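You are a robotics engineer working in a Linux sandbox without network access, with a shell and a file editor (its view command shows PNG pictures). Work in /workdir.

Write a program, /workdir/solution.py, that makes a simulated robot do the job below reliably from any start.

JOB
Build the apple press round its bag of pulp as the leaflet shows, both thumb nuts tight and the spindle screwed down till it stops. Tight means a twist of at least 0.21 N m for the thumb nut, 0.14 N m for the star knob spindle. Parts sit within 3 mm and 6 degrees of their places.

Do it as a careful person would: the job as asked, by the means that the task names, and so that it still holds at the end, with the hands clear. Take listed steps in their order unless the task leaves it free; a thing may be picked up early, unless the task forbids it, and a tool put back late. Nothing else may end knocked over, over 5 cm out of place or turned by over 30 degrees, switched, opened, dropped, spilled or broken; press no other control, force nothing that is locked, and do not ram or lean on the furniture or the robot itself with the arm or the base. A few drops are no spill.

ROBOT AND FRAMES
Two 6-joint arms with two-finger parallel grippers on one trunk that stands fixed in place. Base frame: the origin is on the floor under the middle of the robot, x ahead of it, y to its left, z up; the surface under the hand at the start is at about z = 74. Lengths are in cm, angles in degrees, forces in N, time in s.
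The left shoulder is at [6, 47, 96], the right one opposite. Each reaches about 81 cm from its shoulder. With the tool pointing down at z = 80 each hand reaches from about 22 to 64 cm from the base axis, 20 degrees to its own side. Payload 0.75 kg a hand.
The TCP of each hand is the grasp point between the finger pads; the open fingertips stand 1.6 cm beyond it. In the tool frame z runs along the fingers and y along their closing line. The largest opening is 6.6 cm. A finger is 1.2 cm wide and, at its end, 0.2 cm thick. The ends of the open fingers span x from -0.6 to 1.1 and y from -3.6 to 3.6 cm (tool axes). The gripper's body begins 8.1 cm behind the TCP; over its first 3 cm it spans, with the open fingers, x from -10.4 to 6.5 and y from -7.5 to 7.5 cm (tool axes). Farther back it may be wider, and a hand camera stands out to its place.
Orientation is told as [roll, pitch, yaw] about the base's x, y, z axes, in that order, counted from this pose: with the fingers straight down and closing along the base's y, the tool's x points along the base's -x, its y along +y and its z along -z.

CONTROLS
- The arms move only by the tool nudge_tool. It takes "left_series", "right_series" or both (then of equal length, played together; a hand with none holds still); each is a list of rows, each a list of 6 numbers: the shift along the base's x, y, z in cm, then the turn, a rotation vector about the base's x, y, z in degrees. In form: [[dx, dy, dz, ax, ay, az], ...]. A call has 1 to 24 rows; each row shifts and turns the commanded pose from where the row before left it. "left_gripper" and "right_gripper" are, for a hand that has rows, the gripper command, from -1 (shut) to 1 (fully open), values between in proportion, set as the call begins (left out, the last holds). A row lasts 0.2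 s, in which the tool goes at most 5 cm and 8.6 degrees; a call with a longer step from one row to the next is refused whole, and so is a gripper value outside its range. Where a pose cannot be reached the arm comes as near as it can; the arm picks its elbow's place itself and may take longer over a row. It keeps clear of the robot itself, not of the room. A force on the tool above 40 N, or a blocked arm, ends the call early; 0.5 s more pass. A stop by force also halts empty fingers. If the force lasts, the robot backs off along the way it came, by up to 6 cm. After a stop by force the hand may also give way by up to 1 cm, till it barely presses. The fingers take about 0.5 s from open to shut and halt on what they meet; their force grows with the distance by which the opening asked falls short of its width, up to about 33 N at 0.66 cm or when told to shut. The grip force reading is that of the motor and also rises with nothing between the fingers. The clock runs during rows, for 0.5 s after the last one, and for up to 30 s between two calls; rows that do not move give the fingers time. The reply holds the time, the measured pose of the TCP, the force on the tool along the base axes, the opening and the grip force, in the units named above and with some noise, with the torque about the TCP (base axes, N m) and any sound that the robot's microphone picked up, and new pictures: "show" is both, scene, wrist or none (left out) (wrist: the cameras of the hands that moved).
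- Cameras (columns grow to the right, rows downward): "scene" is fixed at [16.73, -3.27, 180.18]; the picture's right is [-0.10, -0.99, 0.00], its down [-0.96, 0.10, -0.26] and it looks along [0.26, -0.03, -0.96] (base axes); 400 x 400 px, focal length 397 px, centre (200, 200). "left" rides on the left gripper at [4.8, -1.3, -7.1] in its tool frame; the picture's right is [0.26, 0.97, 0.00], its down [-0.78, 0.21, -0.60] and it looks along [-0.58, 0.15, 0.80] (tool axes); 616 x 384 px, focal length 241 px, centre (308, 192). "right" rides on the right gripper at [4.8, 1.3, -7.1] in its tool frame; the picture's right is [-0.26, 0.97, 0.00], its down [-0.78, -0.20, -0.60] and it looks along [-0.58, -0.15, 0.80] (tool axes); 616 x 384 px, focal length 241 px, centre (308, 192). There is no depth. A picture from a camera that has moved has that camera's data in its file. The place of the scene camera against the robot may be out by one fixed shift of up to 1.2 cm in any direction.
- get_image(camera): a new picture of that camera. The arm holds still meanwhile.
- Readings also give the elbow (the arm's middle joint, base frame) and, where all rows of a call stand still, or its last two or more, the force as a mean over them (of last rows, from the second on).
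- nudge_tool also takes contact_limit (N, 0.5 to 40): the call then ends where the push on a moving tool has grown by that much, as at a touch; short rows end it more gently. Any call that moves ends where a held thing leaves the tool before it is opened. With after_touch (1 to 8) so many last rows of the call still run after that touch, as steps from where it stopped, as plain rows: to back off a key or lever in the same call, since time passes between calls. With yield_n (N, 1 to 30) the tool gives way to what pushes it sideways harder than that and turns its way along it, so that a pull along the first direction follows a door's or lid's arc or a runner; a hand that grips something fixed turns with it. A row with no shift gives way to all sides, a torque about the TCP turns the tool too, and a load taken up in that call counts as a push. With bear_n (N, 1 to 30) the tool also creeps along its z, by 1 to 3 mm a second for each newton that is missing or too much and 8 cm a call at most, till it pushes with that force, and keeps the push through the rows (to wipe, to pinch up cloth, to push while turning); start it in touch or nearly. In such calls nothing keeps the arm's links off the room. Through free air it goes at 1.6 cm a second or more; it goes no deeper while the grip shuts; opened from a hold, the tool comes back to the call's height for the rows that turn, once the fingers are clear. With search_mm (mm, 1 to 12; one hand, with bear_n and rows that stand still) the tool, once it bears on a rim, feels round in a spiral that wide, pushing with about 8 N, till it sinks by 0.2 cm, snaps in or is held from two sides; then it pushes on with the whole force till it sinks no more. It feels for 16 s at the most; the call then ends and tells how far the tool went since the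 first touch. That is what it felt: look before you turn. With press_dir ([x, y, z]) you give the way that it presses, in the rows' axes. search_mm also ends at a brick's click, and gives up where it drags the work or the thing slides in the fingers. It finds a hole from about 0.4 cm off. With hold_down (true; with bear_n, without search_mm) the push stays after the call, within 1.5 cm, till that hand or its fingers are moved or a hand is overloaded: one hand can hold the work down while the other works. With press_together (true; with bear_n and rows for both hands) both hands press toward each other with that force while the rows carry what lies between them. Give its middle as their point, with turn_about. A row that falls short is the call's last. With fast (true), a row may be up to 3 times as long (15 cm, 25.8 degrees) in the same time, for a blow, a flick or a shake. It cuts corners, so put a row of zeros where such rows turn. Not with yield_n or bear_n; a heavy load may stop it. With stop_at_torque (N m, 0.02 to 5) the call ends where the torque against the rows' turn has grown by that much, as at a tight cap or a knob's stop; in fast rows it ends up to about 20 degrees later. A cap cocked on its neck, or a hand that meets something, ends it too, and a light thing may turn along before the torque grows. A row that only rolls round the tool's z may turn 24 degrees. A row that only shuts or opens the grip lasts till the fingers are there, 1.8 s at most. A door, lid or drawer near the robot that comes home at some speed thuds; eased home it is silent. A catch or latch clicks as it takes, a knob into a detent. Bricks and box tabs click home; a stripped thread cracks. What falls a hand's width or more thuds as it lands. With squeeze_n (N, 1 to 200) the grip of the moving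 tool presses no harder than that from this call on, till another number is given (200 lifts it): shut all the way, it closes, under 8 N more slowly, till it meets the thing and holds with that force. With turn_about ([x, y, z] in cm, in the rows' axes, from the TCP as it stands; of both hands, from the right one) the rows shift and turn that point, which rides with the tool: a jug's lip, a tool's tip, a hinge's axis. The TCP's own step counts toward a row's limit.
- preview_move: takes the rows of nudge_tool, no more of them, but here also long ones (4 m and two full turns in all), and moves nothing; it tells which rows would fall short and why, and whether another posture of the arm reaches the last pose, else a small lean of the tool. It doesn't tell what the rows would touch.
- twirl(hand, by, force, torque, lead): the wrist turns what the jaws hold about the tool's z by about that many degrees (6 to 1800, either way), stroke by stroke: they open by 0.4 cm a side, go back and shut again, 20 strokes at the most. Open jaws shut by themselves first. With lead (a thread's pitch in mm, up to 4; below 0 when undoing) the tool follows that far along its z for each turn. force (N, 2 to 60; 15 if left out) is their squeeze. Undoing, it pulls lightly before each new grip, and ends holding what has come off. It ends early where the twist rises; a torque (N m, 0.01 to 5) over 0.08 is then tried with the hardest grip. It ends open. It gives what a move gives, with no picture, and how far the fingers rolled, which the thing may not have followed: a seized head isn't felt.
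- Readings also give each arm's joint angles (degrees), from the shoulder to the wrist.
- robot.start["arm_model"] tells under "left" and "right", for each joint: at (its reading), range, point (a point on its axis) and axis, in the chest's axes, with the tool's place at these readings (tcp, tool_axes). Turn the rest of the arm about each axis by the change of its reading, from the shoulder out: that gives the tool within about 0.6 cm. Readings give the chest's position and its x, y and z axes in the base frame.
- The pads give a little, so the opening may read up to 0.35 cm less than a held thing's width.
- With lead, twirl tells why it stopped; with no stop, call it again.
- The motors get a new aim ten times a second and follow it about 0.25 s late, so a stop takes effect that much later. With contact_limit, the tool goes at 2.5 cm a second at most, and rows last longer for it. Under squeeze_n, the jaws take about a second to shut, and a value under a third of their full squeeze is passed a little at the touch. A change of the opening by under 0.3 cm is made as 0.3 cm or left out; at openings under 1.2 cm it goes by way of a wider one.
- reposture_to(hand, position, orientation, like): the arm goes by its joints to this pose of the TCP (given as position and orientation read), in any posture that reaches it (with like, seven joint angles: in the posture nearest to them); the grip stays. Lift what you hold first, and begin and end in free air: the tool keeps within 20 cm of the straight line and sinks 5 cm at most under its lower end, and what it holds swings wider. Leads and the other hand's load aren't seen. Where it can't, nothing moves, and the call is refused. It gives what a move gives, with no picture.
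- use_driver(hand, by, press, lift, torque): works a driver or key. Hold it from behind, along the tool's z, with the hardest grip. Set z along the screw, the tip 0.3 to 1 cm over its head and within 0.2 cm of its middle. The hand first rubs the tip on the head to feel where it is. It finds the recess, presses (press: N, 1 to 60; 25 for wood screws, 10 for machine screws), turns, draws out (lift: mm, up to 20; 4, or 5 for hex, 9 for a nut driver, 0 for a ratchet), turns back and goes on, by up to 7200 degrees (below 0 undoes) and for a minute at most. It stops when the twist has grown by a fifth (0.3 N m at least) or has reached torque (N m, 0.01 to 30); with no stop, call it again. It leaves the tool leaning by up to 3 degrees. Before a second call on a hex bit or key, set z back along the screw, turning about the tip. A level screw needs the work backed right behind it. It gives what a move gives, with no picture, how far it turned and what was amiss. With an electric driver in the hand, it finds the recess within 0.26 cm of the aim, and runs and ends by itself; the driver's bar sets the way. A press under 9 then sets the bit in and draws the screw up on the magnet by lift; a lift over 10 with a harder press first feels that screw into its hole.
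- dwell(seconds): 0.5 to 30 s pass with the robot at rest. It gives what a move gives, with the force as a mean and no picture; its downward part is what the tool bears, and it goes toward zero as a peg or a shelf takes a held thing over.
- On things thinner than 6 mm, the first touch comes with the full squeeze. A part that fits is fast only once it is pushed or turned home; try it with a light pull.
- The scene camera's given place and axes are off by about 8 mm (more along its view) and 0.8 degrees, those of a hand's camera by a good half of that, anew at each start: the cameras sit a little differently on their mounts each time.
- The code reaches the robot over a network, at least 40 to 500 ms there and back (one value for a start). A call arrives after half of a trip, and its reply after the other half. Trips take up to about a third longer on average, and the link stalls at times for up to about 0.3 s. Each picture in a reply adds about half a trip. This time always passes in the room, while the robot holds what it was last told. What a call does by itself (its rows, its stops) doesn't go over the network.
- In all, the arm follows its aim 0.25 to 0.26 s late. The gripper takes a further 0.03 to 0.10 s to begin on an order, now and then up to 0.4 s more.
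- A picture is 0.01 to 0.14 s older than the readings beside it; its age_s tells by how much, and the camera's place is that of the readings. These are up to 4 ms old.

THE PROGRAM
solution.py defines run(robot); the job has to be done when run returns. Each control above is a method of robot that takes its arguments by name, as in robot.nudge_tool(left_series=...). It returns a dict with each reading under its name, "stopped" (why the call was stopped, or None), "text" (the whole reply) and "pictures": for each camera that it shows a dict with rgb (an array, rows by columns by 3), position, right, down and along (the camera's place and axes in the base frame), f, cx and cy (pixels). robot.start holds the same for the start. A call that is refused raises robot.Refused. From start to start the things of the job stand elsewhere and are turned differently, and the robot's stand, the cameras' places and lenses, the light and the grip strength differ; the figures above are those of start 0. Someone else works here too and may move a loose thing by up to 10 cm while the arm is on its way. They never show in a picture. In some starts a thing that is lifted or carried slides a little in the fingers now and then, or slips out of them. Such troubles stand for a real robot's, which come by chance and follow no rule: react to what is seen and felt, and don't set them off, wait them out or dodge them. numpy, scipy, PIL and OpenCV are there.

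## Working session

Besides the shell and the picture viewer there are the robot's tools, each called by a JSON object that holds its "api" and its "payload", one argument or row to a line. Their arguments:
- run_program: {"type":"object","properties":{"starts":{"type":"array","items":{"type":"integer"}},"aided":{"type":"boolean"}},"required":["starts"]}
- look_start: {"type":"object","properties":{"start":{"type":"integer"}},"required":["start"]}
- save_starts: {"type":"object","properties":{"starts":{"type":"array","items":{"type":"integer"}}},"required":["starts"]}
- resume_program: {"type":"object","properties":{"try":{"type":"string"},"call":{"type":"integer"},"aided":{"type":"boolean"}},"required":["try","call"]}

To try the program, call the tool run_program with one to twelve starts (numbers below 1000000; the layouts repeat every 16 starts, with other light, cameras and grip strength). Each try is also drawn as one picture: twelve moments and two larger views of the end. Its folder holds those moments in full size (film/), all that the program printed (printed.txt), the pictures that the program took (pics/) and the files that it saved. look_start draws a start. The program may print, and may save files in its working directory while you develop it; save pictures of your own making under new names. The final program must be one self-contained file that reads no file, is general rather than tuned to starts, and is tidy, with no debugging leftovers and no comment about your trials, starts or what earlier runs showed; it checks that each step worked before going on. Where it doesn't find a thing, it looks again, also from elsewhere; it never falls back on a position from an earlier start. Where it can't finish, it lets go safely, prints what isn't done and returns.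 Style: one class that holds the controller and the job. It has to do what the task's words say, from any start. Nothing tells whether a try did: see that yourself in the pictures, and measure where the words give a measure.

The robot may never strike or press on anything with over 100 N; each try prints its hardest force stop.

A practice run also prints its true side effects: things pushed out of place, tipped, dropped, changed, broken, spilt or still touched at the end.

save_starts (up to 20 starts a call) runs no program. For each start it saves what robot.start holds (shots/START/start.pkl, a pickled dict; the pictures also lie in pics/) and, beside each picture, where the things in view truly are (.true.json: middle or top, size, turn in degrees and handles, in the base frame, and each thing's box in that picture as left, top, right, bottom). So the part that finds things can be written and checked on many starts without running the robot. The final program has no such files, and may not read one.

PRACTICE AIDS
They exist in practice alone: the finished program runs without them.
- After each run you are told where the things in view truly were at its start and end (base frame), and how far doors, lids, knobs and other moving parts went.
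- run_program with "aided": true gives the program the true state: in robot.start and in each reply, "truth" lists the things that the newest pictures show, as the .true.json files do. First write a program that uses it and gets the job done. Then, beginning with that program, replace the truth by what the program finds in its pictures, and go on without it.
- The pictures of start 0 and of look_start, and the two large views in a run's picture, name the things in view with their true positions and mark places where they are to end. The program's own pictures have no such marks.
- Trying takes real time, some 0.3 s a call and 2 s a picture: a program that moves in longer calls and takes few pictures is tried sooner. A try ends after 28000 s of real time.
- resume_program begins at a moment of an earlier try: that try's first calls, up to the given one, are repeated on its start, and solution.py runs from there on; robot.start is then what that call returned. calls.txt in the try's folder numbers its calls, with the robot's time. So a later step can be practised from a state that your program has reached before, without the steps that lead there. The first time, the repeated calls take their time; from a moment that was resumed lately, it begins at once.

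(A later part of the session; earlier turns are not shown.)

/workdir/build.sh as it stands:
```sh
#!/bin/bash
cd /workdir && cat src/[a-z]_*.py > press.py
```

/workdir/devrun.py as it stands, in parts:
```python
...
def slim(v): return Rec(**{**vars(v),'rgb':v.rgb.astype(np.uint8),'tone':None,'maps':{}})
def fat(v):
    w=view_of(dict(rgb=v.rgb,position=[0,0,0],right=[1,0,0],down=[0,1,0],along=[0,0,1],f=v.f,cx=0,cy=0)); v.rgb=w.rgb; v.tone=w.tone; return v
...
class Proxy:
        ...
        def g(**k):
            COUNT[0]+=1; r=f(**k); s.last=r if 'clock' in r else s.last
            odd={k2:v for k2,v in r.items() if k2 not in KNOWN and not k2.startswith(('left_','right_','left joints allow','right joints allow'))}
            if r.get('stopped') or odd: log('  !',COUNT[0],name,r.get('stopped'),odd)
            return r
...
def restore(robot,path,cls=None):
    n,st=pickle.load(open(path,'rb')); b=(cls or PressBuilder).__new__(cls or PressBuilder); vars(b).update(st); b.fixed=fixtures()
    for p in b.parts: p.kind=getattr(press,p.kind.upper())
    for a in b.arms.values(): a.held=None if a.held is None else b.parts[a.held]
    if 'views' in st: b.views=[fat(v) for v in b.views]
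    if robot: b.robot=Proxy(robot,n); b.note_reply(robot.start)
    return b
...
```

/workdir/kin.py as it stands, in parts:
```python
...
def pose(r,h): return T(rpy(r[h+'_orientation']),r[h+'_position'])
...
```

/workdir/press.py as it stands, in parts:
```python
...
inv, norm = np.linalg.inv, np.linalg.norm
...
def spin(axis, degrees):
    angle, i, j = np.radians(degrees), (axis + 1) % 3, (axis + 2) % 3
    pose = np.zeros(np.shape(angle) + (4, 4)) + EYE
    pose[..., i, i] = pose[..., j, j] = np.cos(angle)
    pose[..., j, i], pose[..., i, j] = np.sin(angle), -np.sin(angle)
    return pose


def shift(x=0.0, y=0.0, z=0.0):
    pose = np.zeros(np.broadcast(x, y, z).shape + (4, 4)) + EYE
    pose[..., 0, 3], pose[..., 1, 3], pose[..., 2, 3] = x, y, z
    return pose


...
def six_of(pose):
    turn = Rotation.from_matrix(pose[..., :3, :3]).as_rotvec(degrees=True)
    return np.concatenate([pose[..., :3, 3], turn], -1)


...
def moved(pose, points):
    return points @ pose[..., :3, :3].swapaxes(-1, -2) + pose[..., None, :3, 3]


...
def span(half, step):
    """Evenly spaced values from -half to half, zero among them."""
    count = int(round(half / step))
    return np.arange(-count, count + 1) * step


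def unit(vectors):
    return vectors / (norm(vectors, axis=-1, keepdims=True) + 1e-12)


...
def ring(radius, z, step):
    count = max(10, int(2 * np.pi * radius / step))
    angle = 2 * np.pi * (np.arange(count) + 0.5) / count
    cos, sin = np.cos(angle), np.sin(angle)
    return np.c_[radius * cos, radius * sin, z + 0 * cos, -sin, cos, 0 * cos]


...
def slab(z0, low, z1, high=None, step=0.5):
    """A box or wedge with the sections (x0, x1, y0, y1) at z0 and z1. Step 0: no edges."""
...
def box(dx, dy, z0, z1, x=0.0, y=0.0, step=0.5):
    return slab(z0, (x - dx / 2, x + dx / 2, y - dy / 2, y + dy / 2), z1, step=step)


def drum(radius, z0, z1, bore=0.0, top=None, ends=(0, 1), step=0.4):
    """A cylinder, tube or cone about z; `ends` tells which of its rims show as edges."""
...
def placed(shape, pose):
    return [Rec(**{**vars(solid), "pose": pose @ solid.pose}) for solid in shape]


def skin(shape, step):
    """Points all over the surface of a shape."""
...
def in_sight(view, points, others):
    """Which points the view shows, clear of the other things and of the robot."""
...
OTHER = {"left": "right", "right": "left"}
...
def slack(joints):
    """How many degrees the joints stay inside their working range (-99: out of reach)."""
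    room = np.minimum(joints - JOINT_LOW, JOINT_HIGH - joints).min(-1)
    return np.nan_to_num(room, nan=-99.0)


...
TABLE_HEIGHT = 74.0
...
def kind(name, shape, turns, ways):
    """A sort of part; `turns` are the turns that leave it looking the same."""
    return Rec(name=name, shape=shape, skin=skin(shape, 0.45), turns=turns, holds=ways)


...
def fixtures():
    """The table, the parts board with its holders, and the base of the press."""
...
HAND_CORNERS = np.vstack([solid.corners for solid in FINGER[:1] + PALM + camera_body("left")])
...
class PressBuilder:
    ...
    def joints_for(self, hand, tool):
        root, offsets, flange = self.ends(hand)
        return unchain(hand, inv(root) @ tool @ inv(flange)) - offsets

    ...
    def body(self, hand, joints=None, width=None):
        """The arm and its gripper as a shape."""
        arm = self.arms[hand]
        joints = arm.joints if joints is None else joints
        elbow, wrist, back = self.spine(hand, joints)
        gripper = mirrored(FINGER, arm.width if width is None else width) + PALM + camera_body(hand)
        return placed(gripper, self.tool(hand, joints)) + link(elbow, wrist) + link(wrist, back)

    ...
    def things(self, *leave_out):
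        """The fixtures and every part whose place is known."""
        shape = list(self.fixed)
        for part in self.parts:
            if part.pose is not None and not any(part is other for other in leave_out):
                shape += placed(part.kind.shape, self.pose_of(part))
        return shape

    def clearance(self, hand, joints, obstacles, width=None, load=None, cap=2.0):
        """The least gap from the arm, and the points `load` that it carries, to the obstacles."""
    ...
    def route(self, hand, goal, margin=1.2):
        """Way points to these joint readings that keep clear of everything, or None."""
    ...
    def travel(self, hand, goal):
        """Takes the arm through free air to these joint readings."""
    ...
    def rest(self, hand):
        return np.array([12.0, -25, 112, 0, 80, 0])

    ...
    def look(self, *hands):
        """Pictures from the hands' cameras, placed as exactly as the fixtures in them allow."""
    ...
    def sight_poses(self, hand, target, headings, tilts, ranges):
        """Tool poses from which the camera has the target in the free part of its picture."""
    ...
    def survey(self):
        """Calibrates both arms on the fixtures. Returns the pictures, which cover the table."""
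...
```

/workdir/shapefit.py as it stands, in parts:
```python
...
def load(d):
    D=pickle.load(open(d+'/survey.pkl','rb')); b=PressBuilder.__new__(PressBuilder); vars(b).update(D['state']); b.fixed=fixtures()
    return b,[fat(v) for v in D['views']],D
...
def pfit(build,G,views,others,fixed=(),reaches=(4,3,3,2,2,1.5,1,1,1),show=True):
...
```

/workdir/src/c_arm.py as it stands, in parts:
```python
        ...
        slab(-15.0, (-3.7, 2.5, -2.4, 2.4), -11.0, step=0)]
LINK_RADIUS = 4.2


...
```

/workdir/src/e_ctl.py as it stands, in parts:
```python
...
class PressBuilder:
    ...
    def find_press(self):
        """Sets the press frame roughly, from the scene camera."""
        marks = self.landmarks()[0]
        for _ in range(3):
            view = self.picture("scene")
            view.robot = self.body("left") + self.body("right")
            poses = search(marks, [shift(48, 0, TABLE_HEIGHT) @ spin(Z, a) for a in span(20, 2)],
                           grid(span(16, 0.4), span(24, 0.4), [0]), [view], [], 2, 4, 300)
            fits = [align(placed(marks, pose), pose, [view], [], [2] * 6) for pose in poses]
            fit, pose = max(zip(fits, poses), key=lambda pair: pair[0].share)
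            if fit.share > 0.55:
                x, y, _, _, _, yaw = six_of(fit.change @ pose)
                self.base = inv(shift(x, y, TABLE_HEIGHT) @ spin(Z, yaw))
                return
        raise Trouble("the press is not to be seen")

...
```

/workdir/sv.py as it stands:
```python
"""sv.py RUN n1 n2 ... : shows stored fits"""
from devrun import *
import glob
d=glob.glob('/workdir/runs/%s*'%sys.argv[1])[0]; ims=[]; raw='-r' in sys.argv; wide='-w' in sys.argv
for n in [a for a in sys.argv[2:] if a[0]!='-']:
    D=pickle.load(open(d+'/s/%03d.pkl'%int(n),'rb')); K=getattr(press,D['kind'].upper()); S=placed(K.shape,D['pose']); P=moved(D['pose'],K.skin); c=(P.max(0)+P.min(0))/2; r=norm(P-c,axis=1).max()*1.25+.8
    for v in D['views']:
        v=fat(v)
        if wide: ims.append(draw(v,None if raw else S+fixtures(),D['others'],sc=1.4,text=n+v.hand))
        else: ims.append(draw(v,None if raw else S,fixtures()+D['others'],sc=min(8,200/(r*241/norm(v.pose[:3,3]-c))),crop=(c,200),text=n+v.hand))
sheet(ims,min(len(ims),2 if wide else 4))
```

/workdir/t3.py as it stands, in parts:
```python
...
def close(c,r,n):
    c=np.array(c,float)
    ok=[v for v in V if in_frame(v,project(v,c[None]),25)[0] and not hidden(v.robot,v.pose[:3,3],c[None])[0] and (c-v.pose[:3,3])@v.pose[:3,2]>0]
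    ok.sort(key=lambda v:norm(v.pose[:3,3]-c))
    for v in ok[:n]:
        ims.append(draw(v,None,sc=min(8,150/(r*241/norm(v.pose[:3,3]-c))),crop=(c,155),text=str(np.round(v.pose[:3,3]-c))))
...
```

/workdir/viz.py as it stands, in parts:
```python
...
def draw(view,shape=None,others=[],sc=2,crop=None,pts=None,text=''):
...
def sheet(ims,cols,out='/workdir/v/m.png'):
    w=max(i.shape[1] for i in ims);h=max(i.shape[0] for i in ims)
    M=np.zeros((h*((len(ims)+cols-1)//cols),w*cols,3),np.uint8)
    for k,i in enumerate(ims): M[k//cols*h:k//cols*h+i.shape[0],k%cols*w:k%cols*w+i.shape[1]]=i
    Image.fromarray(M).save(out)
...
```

```bash
cd /workdir && ./lg 1000 | grep -v -e '^  fix' | cut -c1-150
```

```text
/workdir/runs/025_start0
MOVE hoop right w1.85 h2.15 t0 cost 1.1 drop 0.00 [-15.5 -21.8   0.8]->[ 0.   0.  10.6]
part [ 0.01 -0.01 -0.02 -0.04 -0.13  0.  ] 0.69 156
  [s1 call 632]
at [ 0.01 -0.05 -0.03] [ 0.01 -0.05 -0.03] shut 1.68 1.85 [ 0.01  0.06 -0.03]
lift [-0.03 -0.11 -0.06] 1.68 [-1.1  0.5 -5.4]
watch namespace(cost=np.float64(3.061118953269076), index=np.int64(122)) (array([ -3.23, -22.45, -10.52]), np.float64(-0.11926488496327818))
grip [-0.01 -0.1  -0.12  1.21  1.05 -0.39] 0.65 331
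  [s2 call 649]
enter [0. 0. 0.] [0.03 0.07 0.04] [1.3 0.7 0.8]
grip [-0.01 -0.02  0.05  0.44 -0.35 -0.2 ] 0.68 288
  [s3 call 656]
seat [ 0.07 -0.    0.01] [0.4 0.8 4.1]
part [ 0.03  0.02 -0.02  0.16 -0.52  0.01] 0.71 377
  [s4 call 660]
CHECKPOINT hoop 660 cpu 3 clock 1046.0
MOVE bag right w2.20 h8.18 t12 cost 0.9 drop 0.00 [ -7.  -36.2   0.8]->[0.  0.  3.5]
part [ 0.03  0.02  0.01 -0.08  0.09 -0.  ] 0.59 85
  [s5 call 666]
at [-0.07 -0.04 -0.06] [ 0.07  0.06 -0.07] shut 2.26 2.2 [-0.11 -0.02  0.07]
lift [ 0.12  0.06 -0.02] 2.26 [-0.2 -0.1 -6.2]
watch namespace(cost=np.float64(2.5136428914077262), index=np.int64(0)) (array([ -3.27, -22.94,  -9.75]), np.float64(0.07722158480475884))
grip [ 0.04 -0.02  0.01 -0.17  0.16  0.45] 0.55 138
  [s6 call 685]
enter [0. 0. 0.] [0.07 0.04 0.14] [ 1.2  1.9 -1. ]
grip [ 0.01 -0.01 -0.03 -0.3  -1.22  0.1 ] 0.51 72
  [s7 call 692]
seat [0.11 0.07 0.19] [ 0.5  1.6 -0.2]
part [ 0.1  -0.   -0.04  0.51 -0.89  0.01] 0.65 109
  [s8 call 696]
CHECKPOINT bag 696 cpu 6 clock 1099.8
MOVE plate right w4.00 h3.68 t12 cost 0.7 drop 0.00 [  2.5 -19.    0.8]->[ 0.   0.  11.5]
part [-0.11 -0.03  0.08  0.11 -0.29  0.  ] 0.44 126
  [s9 call 702]
at [ 0.02  0.08 -0.07] [-0.04  0.01 -0.02] shut 3.94 4.0 [-0.02  0.03  0.03]
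lift [ 0.09 -0.01  0.21] 3.94 [ 0.   0.3 -5.8]
watch namespace(cost=np.float64(2.770621245373596), index=np.int64(0)) (array([ -3.28, -22.91, -10.38]), np.float64(0.04017967630131233))
grip [-0.09  0.1   0.01  0.65  2.82 -0.34] 0.64 205
  [s10 call 715]
enter [0. 0. 0.] [0.04 0.01 0.05] [3.5 2.2 1.5]
grip [ 0.02  0.01 -0.01  0.46 -0.33 -0.14] 0.61 183
  [s11 call 723]
seat [ 0.04 -0.02  0.07] [-0.7  0.9 -0.1]
part [-0.04 -0.35 -0.06  1.18 -1.63 -0.11] 0.37 218
  [s12 call 727]
CHECKPOINT plate 727 cpu 8 clock 1143.1
END calls 727 wall 77 cpu 8
```

```bash
cd /workdir && python sv.py 025 4 7 9 12
```

```text
(no output)
```

View /workdir/v/m.png

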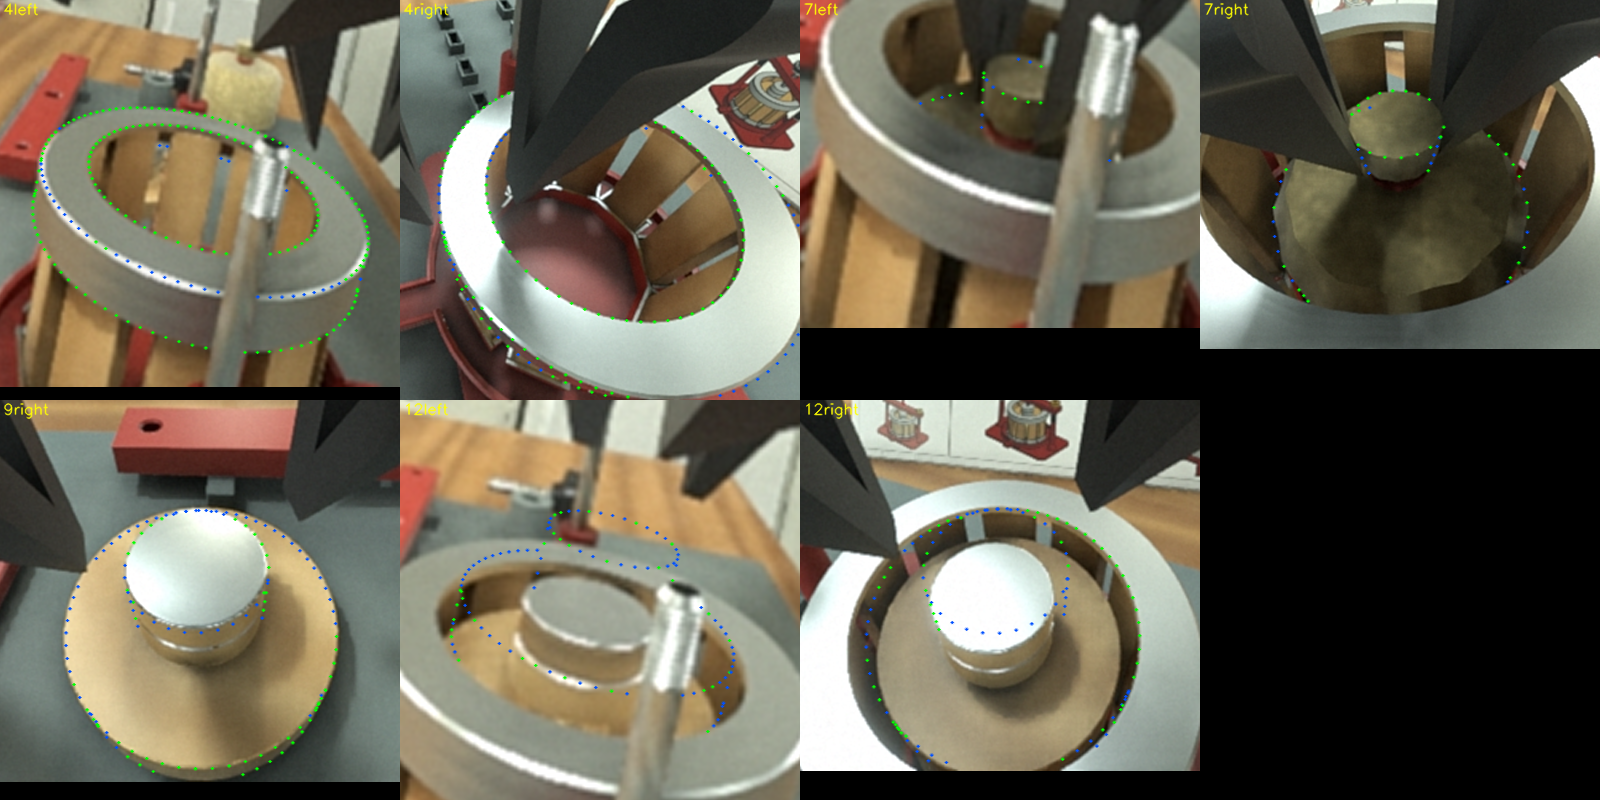

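```bash
cd /workdir && cat shapefit.py; python - <<'E'
import pickle,numpy as np
from devrun import *
V=pickle.load(open('v0.pkl','rb')); print(type(V),len(V),type(V[0]), vars(V[0]).keys() if hasattr(V[0],'__dict__') else V[0].keys())
b=restore(None,'runs/025_start0/plate.ck')
for p in b.parts[10:]: print(p.kind.name,six_of(p.pose))
E
```

```text
from devrun import *
def load(d):
    D=pickle.load(open(d+'/survey.pkl','rb')); b=PressBuilder.__new__(PressBuilder); vars(b).update(D['state']); b.fixed=fixtures()
    return b,[fat(v) for v in D['views']],D
def old_views(b,files):
    out=[]
    for f in files:
        for c in pickle.load(open(f,'rb'))['shots']:
            if c['cam']=='scene' or c['state'][c['cam']+'_grip_width']<6: continue
            v=view_of(c); h=c['cam']; v.hand=h; v.width=6.6; v.joints=unchain(h,inv(shoulder(h))@v.pose@inv(camera_mount(h))); v.other=(b.rest(h),6.6); b.posed(v)
            fit=b.fix(v,[.08]*3+[.12]*3)
            if fit.count>60 and fit.share>.5: b.posed(v,fit.change)
            out.append(v)
    return out
def pfit(build,G,views,others,fixed=(),reaches=(4,3,3,2,2,1.5,1,1,1),show=True):
    names=[k for k in G if k not in fixed]
    for reach in reaches:
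        S=build(Rec(**G)); dS=[build(Rec(**{**G,k:G[k]+1e-4})) for k in names]; H=np.eye(len(names))*np.array([.05 if k[0]=='a' else 8 for k in names]); g=np.zeros(len(names)); sh=[]
        for v in views:
            eye=v.pose[:3,3]; E=outline(S,eye); m=in_sight(v,E[:,:3],S+others)
            if m.sum()<3: continue
            uv,n=edge_normals(v,E[m]); o,c=nearest_edge(v,uv,n,reach); w=np.clip(c/15,0,1)/(1+(o/(.6*reach))**2); J=[]
            for d in dS:
                E2=outline(d,eye); J.append(((project(v,E2[m,:3])-uv)*n).sum(1)/1e-4 if len(E2)==len(E) else 0*o)
            J=np.array(J).T; H+=J.T@(J*w[:,None]); g+=J.T@(w*o); sh.append((c>0)&(abs(o)<.9))
        x=np.linalg.solve(H,g)
        for k,d in zip(names,x): G[k]+=d
    if show: print(round(np.concatenate(sh).mean(),2),' '.join(f'{k}={G[k]:.3f}' for k in G))
    return build(Rec(**G))
def best_views(V,S,others,n):
    c=np.mean([moved(s.pose,s.corners).mean(0) for s in S if s.kind!='wires'],0)
    sc=[len(seen_edges(v,S,others))/norm(v.pose[:3,3]-c) for v in V]; return [V[k] for k in np.argsort(sc)[::-1][:n]],c
<class 'list'> 127 <class 'types.SimpleNamespace'> dict_keys(['rgb', 'tone', 'pose', 'f', 'centre', 'robot', 'maps', 'hand', 'width', 'joints', 'other'])
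hoop [ 0.03  0.02 10.58 -0.28 -0.54 90.01]
bag [ 0.1  -0.    3.46  0.09 -1.06 50.01]
plate [-0.04 -0.35 11.44  0.56 -1.97 39.89]
sleeve [-16.5   20.4    0.85   0.     0.     0.  ]
sleeve [-22.1    5.7    0.86   0.    90.     0.  ]
beam [ 10.5 -26.    2.1   0.    0.    0. ]
nut [-15.64  43.23   0.     0.     0.     0.  ]
nut [12.15 31.5   0.85  0.    0.    0.  ]
spindle [  5.13 -38.1    1.05   0.   -75.     0.  ]
```

```bash
cd /workdir && cat > solution.py <<'E'
import sys; sys.path.insert(0,'/workdir')
from devrun import *
@guard
def run(robot):
    b=restore(robot,'/workdir/runs/014_start0/survey.ck'); out={}
    for k,hand in ((13,'left'),(14,'left'),(16,'left'),(17,'left'),(12,'right'),(15,'right'),(18,'right'),(10,'right'),(11,'right')):
        p=b.parts[k]; c=moved(p.pose,p.kind.skin).mean(0); arm=b.arms[hand]
        tools,how=b.sight_poses(hand,c,span(90,15),np.arange(-20,60,5),(13,15,18) if k not in (10,15) else (18,21))
        J=b.joints_for(hand,tools); ok=np.flatnonzero(slack(J)>4); things=b.things()+b.body(OTHER[hand])
        ok=np.array([i for i in ok if b.clearance(hand,J[i],things,cap=2)[0]>1.2 and moved(tools[i],HAND_CORNERS)[:,0].max()<17])
        rays=unit(c-(tools@arm.mount)[:,:3,3]); got=[]; out[k]=[]
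        for n in range(4):
            sc=-how[ok,2]/10+(min(1,n)*np.min([norm(rays[ok]-rays[g],axis=1) for g in got],0)*2 if got else rays[ok,2]*4)
            for i in ok[np.argsort(-sc)][:5]:
                if b.route(hand,J[i]):
                    b.travel(hand,J[i]); out[k]+=[slim(v) for v in b.look(hand)]; got.append(i); break
        if k==17: b.travel(hand,b.rest(hand))
    pickle.dump(out,open('/workdir/close.pkl','wb')); pickle.dump(out,open('close.pkl','wb'))
E
```

```text
(no output)
```

{"api": "resume_program", "payload": {
  "try": "014_start0",
  "call": 61
}}

```text
start 0: the program ran to its end; ended at 134 s after 2 calls; force stops 0; side effects: none; picture: runs/026_start0/film.png
truly, at the start (base frame, cm): stave middle [56.5, 26.0, 79.1], turned -90.0 degrees; stave middle [56.5, 20.2, 79.1], turned -90.0 degrees; stave middle [56.5, 14.4, 79.1], turned -90.0 degrees; stave middle [56.5, 8.6, 79.1], turned -90.0 degrees; stave middle [48.0, 26.0, 79.1], turned -90.0 degrees; stave middle [48.0, 20.2, 79.1], turned -90.0 degrees; stave middle [48.0, 14.4, 79.1], turned -90.0 degrees; stave middle [48.0, 8.6, 79.1], turned -90.0 degrees; stave middle [39.5, 26.0, 79.1], turned -90.0 degrees; stave middle [39.5, 20.2, 79.1], turned -90.0 degrees; steel hoop middle [32.5, -29.8, 75.8], turned 12.0 degrees; apple pulp bag middle [41.0, -44.1, 78.9], turned -95.0 degrees; pressing plate middle [50.5, -27.0, 76.8], turned -90.0 degrees; cross beam middle [58.5, -34.0, 76.9], turned -90.0 degrees; black sleeve middle [31.5, 12.4, 76.7], turned 36.0 degrees; black sleeve middle [27.7, -2.3, 74.8], turned -91.0 degrees
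truly, at the end (base frame, cm): stave middle [56.5, 26.0, 79.1], turned -90.0 degrees; stave middle [56.5, 20.2, 79.1], turned -90.0 degrees; stave middle [56.5, 14.4, 79.1], turned -90.0 degrees; stave middle [56.5, 8.6, 79.1], turned -90.0 degrees; stave middle [48.0, 26.0, 79.1], turned -90.0 degrees; stave middle [48.0, 20.2, 79.1], turned -90.0 degrees; stave middle [48.0, 14.4, 79.1], turned -90.0 degrees; stave middle [48.0, 8.6, 79.1], turned -90.0 degrees; stave middle [39.5, 26.0, 79.1], turned -90.0 degrees; stave middle [39.5, 20.2, 79.1], turned -90.0 degrees; steel hoop middle [32.5, -29.8, 75.8], turned 12.0 degrees; apple pulp bag middle [41.0, -44.1, 78.9], turned -95.0 degrees; pressing plate middle [50.5, -27.0, 76.8], turned -90.0 degrees; cross beam middle [58.5, -34.0, 76.9], turned -90.0 degrees; black sleeve middle [31.5, 12.4, 76.7], turned 36.0 degrees; black sleeve middle [27.7, -2.3, 74.8], turned -91.0 degrees
```

```bash
cd /workdir && ./lg 3; cat > t7.py <<'E'
from shapefit import *
import sys
b=restore(None,'runs/014_start0/survey.ck'); C=pickle.load(open('close.pkl','rb')); ims=[]
for k in map(int,sys.argv[1:]):
    p=b.parts[k]; P=moved(p.pose,p.kind.skin); c=(P.max(0)+P.min(0))/2; r=norm(P-c,axis=1).max()*1.15+.3
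    for v in C[k]:
        v=fat(v); ims.append(draw(v,None,sc=min(9,170/(r*241/norm(v.pose[:3,3]-c))),crop=(c,170),text=str(k)))
sheet(ims,4)
E
python t7.py 13 14 16 17 18
```

```text
/workdir/runs/026_start0
press.Trouble: the left arm stopped short: None

END calls 63 wall 3 cpu 2Traceback (most recent call last):
  File "/workdir/t7.py", line 3, in <module>
    b=restore(None,'runs/014_start0/survey.ck'); C=pickle.load(open('close.pkl','rb')); ims=[]
                                                               ~~~~^^^^^^^^^^^^^^^^^^
FileNotFoundError: [Errno 2] No such file or directory: 'close.pkl'
```

View /workdir/v/m.png

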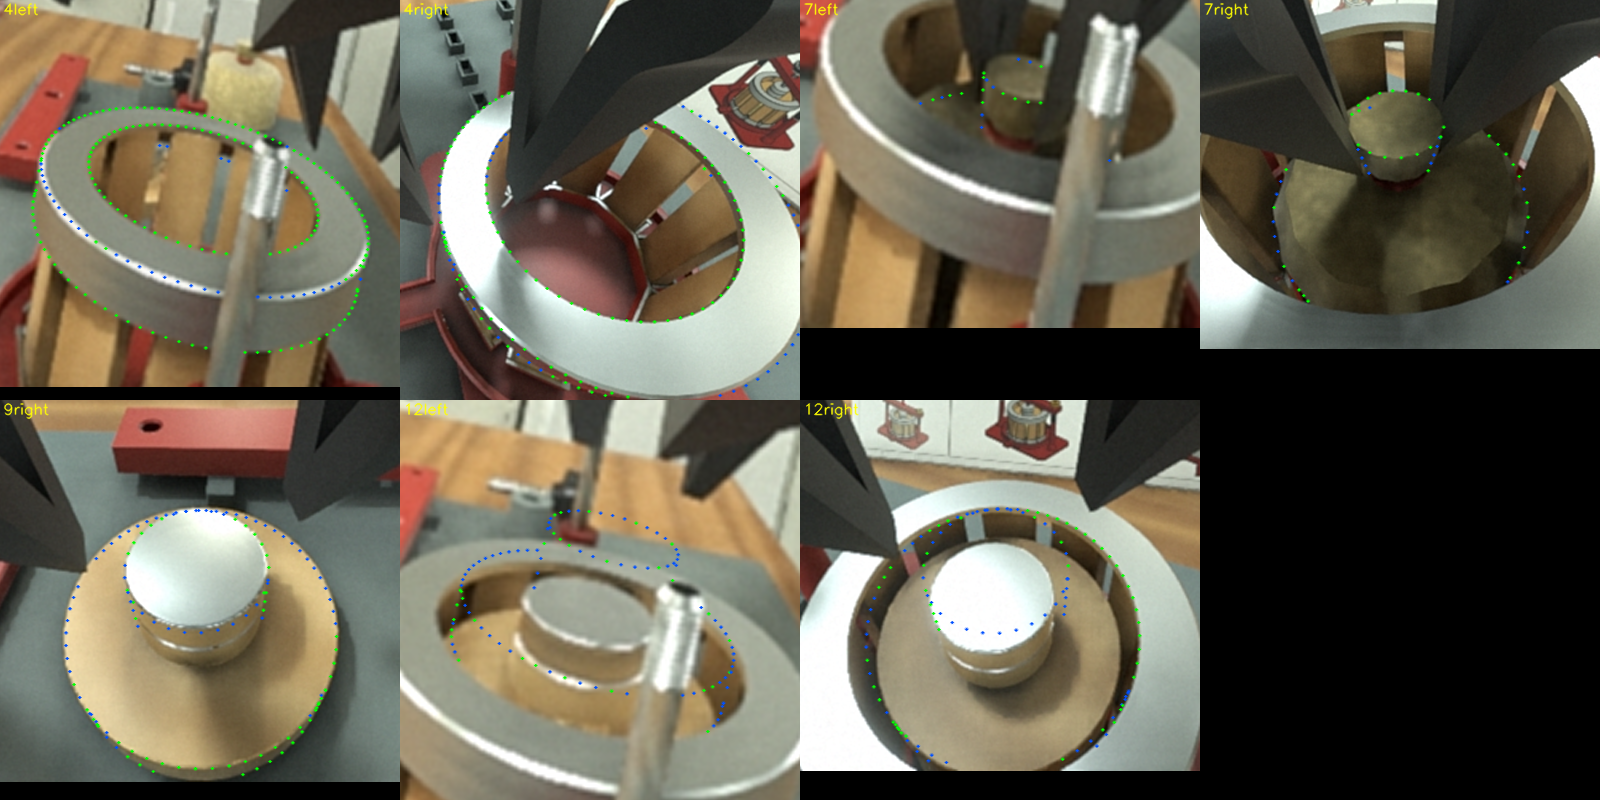

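```bash
cd /workdir && ./lg 30 900 | head -3; python - <<'E'
import json
print(open('runs/026_start0/calls.txt').read()[-100:])
E
grep -o 'left joints allow[^}]*' -r runs/*/log.txt | head -3
```

```text
/workdir/runs/026_start0
  ! 63 nudge_tool None {'left hand out of reach, approached as far as the arm can': "row 7 (row 7: the arm would meet the robot's body; short by 0.7 cm and 1.0 degrees)"}
Traceback (most recent call last):
s nudge_tool
60 120.1 s get_image
61 124.7 s nudge_tool
62 131.4 s nudge_tool
63 133.5 s nudge_tool

runs/013_start0/log.txt:left joints allow a turn about the tool's z of": [210.0, -130.0]
runs/013_start0/log.txt:left joints allow a turn about the tool's z of": [170.0, -170.0]
runs/014_start0/log.txt:left joints allow a turn about the tool's z of": [210.0, -130.0]
```

```bash
cd /workdir && cat > t8.py <<'E'
from shapefit import *
b=restore(None,'runs/014_start0/survey.ck'); V=[fat(v) for v in pickle.load(open('v0.pkl','rb'))]
P=moved(b.base,np.array([[17.3,y,90.] for y in range(-50,51,5)]))
sc=[in_sight(v,P,[]).sum() for v in V]; k=np.argsort(sc)[::-1][[0,3,6,10]]; print(k,[sc[i] for i in k])
pts=moved(b.base,np.array([[17.3,y,z] for y in np.arange(-60,61,1.5) for z in (90,80)]))
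sheet([draw(V[i],pts=pts,sc=1.2) for i in k],2)
E
python t8.py
```

```text
[ 23 103 100  94] [np.int64(9), np.int64(8), np.int64(8), np.int64(8)]
```

View /workdir/v/m.png

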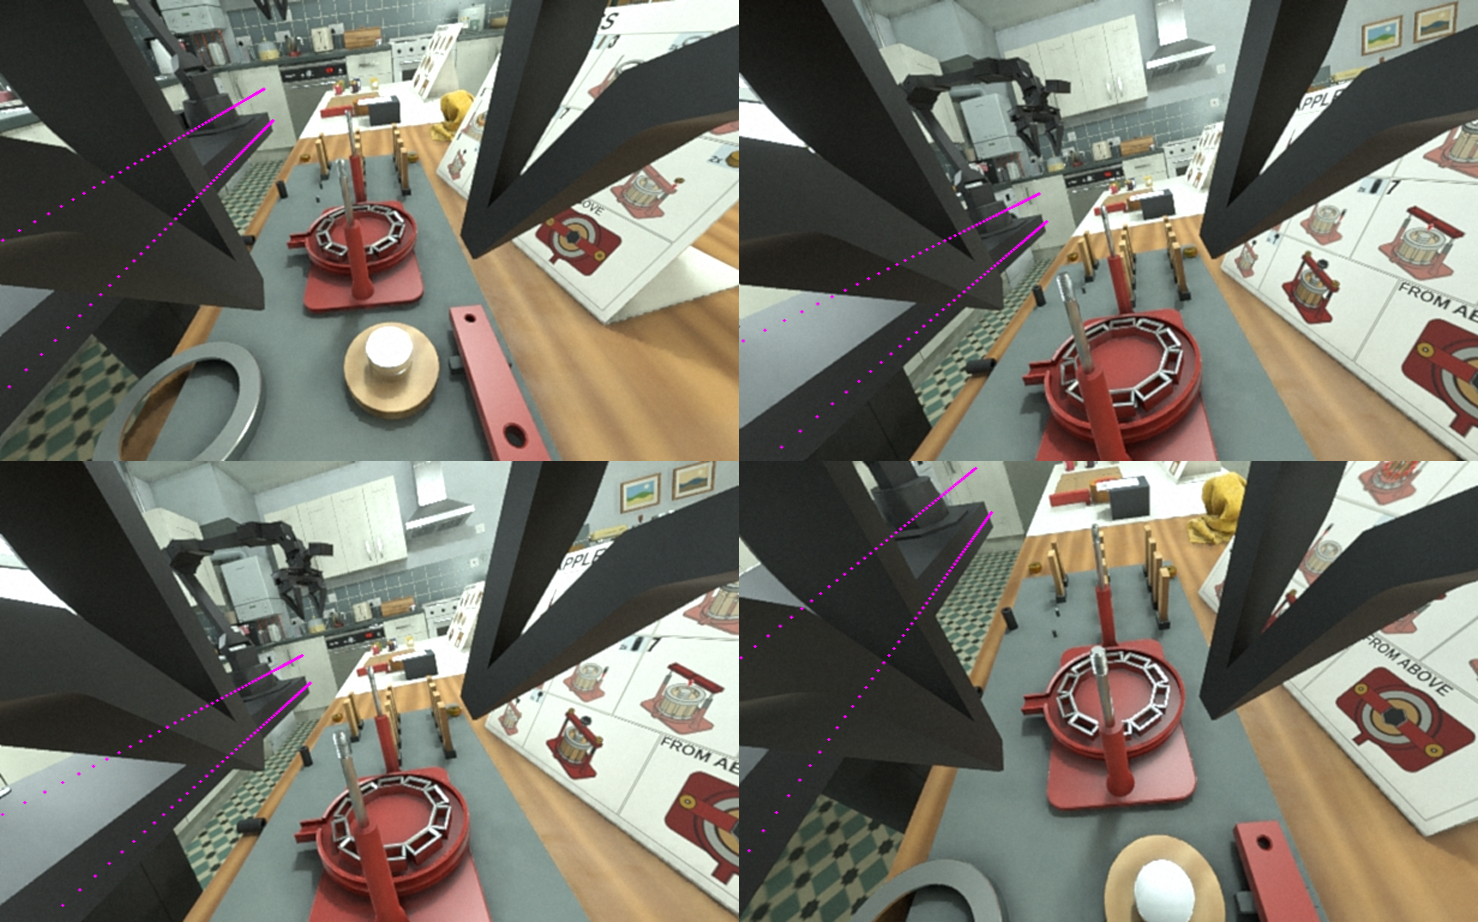

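```bash
cd /workdir && python - <<'E'
s=open('src/c_arm.py').read()
s=s.replace('LINK_RADIUS = 4.2\n','''TRUNK = [slab(60, (-30, 18.8, -62, 62), 84.5, step=0)] + [
    box(13, 13, 84, 101, 6, 47 * side, step=0) for side in (-1, 1)]
LINK_RADIUS = 4.2
''')
open('src/c_arm.py','w').write(s)
s=open('src/e_ctl.py').read()
s=s.replace('''                self.base = inv(shift(x, y, TABLE_HEIGHT) @ spin(Z, yaw))
''','''                self.base = inv(shift(x, y, TABLE_HEIGHT) @ spin(Z, yaw))
                self.fixed += placed(TRUNK, self.base)
''')
open('src/e_ctl.py','w').write(s)
s=open('devrun.py').read()
s=s.replace('b.fixed=fixtures()','b.fixed=fixtures()+placed(TRUNK,b.base)')
open('devrun.py','w').write(s)
E
./build.sh
```

```text
(no output)
```

{"api": "resume_program", "payload": {
  "try": "014_start0",
  "call": 61
}}

```text
start 0: the program ran to its end; ended at 495 s after 166 calls; force stops 0; side effects: none; picture: runs/027_start0/film.png
truly, at the start (base frame, cm): stave middle [56.5, 26.0, 79.1], turned -90.0 degrees; stave middle [56.5, 20.2, 79.1], turned -90.0 degrees; stave middle [56.5, 14.4, 79.1], turned -90.0 degrees; stave middle [56.5, 8.6, 79.1], turned -90.0 degrees; stave middle [48.0, 26.0, 79.1], turned -90.0 degrees; stave middle [48.0, 20.2, 79.1], turned -90.0 degrees; stave middle [48.0, 14.4, 79.1], turned -90.0 degrees; stave middle [48.0, 8.6, 79.1], turned -90.0 degrees; stave middle [39.5, 26.0, 79.1], turned -90.0 degrees; stave middle [39.5, 20.2, 79.1], turned -90.0 degrees; steel hoop middle [32.5, -29.8, 75.8], turned 12.0 degrees; apple pulp bag middle [41.0, -44.1, 78.9], turned -95.0 degrees; pressing plate middle [50.5, -27.0, 76.8], turned -90.0 degrees; cross beam middle [58.5, -34.0, 76.9], turned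 -90.0 degrees; black sleeve middle [31.5, 12.4, 76.7], turned 36.0 degrees; black sleeve middle [27.7, -2.3, 74.8], turned -91.0 degrees
truly, at the end (base frame, cm): stave middle [56.5, 26.0, 79.1], turned -90.0 degrees; stave middle [56.5, 20.2, 79.1], turned -90.0 degrees; stave middle [56.5, 14.4, 79.1], turned -90.0 degrees; stave middle [56.5, 8.6, 79.1], turned -90.0 degrees; stave middle [48.0, 26.0, 79.1], turned -90.0 degrees; stave middle [48.0, 20.2, 79.1], turned -90.0 degrees; stave middle [48.0, 14.4, 79.1], turned -90.0 degrees; stave middle [48.0, 8.6, 79.1], turned -90.0 degrees; stave middle [39.5, 26.0, 79.1], turned -90.0 degrees; stave middle [39.5, 20.2, 79.1], turned -90.0 degrees; steel hoop middle [32.5, -29.8, 75.8], turned 12.0 degrees; apple pulp bag middle [41.0, -44.1, 78.9], turned -95.0 degrees; pressing plate middle [50.5, -27.0, 76.8], turned -90.0 degrees; cross beam middle [58.5, -34.0, 76.9], turned -90.0 degrees; black sleeve middle [31.5, 12.4, 76.7], turned 36.0 degrees; black sleeve middle [27.7, -2.3, 74.8], turned -91.0 degrees
```

```bash
cd /workdir && ./lg 300 300 | grep -v '^  fix'; python t7.py 13 14 16 17 18
```

```text
/workdir/runs/027_start0
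END calls 227 wall 125 cpu 17
```

View /workdir/v/m.png

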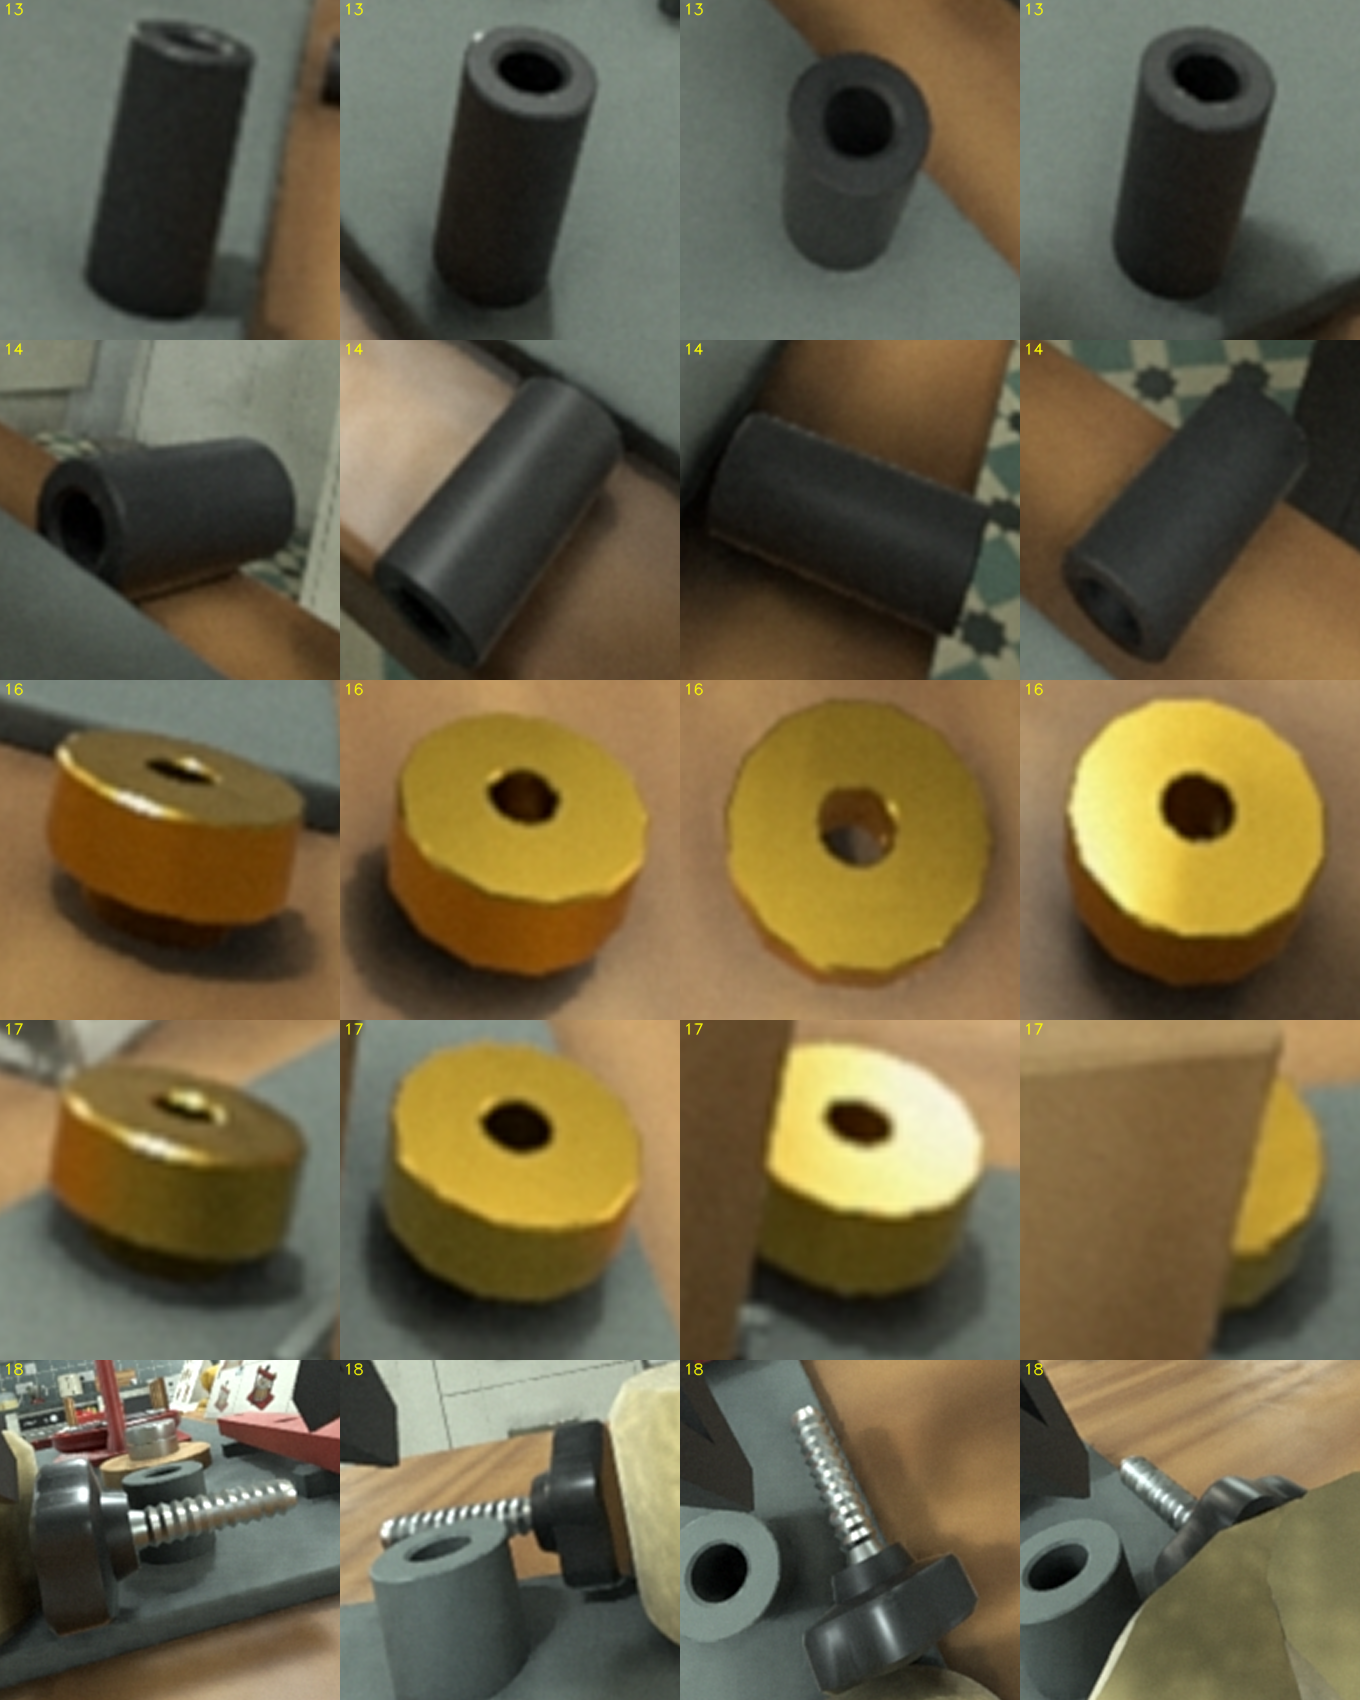

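```bash
cd /workdir && cat > t8.py <<'E'
from shapefit import *
b=restore(None,'runs/014_start0/survey.ck'); C={k:[fat(v) for v in c] for k,c in pickle.load(open('close.pkl','rb')).items()}
ims=[]
def go(k,build,G,fixed=(),n=4):
    p=b.parts[k]; others=b.things(p); S=pfit(build,G,C[k],others,fixed)
    P=skin(S,.5); c=(P.max(0)+P.min(0))/2; r=norm(P-c,axis=1).max()*1.1+.2
    for v in C[k][:n]: ims.append(draw(v,S,others,sc=min(9,190/(r*241/norm(v.pose[:3,3]-c))),crop=(c,190),text=str(k)))
def R(r,z,step=.3): return Rec(kind='wires',pose=EYE,edges=ring(r,z,step))
go(12,lambda g:placed([drum(g.r,0,g.h),drum(g.rb,g.h,g.hb,ends=[0,1])],shift(g.x,g.y,.85)),dict(x=2.5,y=-19,r=4.25,h=1.42,rb=2,hb=3.85))
go(15,lambda g:placed([box(g.w,g.l,0,g.h)]+[Rec(kind='wires',pose=shift(y=y),edges=ring(r,g.h,.2)) for y,r in((-g.p,g.r),(0,g.rc),(g.p,g.r))],shift(g.x,g.y,g.z)@spin(Z,g.a)),dict(x=10.5,y=-26,z=2.1,a=0,w=3.16,l=22.58,h=1.55,p=9.8,r=.43,rc=.6))
go(18,lambda g:placed([drum(g.rs,0,g.l1,ends=[0],step=.25),drum(g.rh,g.l1,g.l2,ends=[0],step=.25),drum(g.rk,g.l2,g.l3,step=.3)],shift(g.x,g.y,g.z)@spin(Z,g.a)@spin(Y,g.a2)@shift(z=-7.8)),dict(x=-2.4,y=-38.1,z=3.07,a=0,a2=-90,rs=.5,l1=5.3,rh=1.04,l2=6.3,rk=2.2,l3=7.8),['l3'])
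go(10,lambda g:placed([drum(g.rt,1.4,g.h,bore=g.b,ends=[1]),drum(g.r,0,1.4,bore=6.1,ends=[0])],shift(g.x,g.y,.85)),dict(x=-15.53,y=-21.84,r=6.49,rt=6.45,b=4.64,h=1.78))
sheet(ims,4); ims=[]
go(13,lambda g:placed([drum(g.r,0,g.h,bore=g.b,step=.2)],shift(g.x,g.y,.85)),dict(x=-16.5,y=20.4,r=.858,h=3.6,b=.45))
go(16,lambda g:placed([drum(g.r,g.z,g.h,bore=g.b,step=.2),drum(g.rh,0,g.z,ends=[0],step=.2)],shift(g.x,g.y,0)),dict(x=-15.64,y=43.23,r=1.456,z=.5,h=1.6,b=.37,rh=.9))
go(17,lambda g:placed([drum(g.r,g.z,g.h,bore=g.b,step=.2),drum(g.rh,0,g.z,ends=[0],step=.2)],shift(g.x,g.y,.85)),dict(x=12.15,y=31.5,r=1.456,z=.5,h=1.6,b=.37,rh=.9))
go(11,lambda g:placed(BAG.shape,shift(g.x,g.y,g.z)@spin(X,g.a)@spin(Y,g.a2)),dict(x=-7,y=-36.17,z=.85,a=0,a2=0))
sheet(ims,4,'v/m1.png')
E
python t8.py
```

```text
0.68 x=2.557 y=-19.126 r=4.304 h=1.479 rb=1.990 hb=3.860
0.9 x=10.597 y=-26.078 z=2.136 a=0.025 w=3.185 l=22.601 h=1.569 p=9.838 r=0.418 rc=0.634
0.5 x=-2.396 y=-38.086 z=3.138 a=-1.050 a2=-88.446 rs=0.432 l1=5.300 rh=1.090 l2=6.300 rk=2.237 l3=7.800
0.73 x=-15.518 y=-21.844 r=6.481 rt=6.424 b=4.668 h=1.813
0.84 x=-16.507 y=20.402 r=0.874 h=3.584 b=0.417
0.76 x=-15.647 y=43.200 r=1.451 z=0.607 h=1.691 b=0.399 rh=0.805
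0.88 x=12.124 y=31.500 r=1.455 z=0.654 h=1.728 b=0.360 rh=0.769
0.59 x=-7.008 y=-36.108 z=0.850 a=0.415 a2=0.110
```

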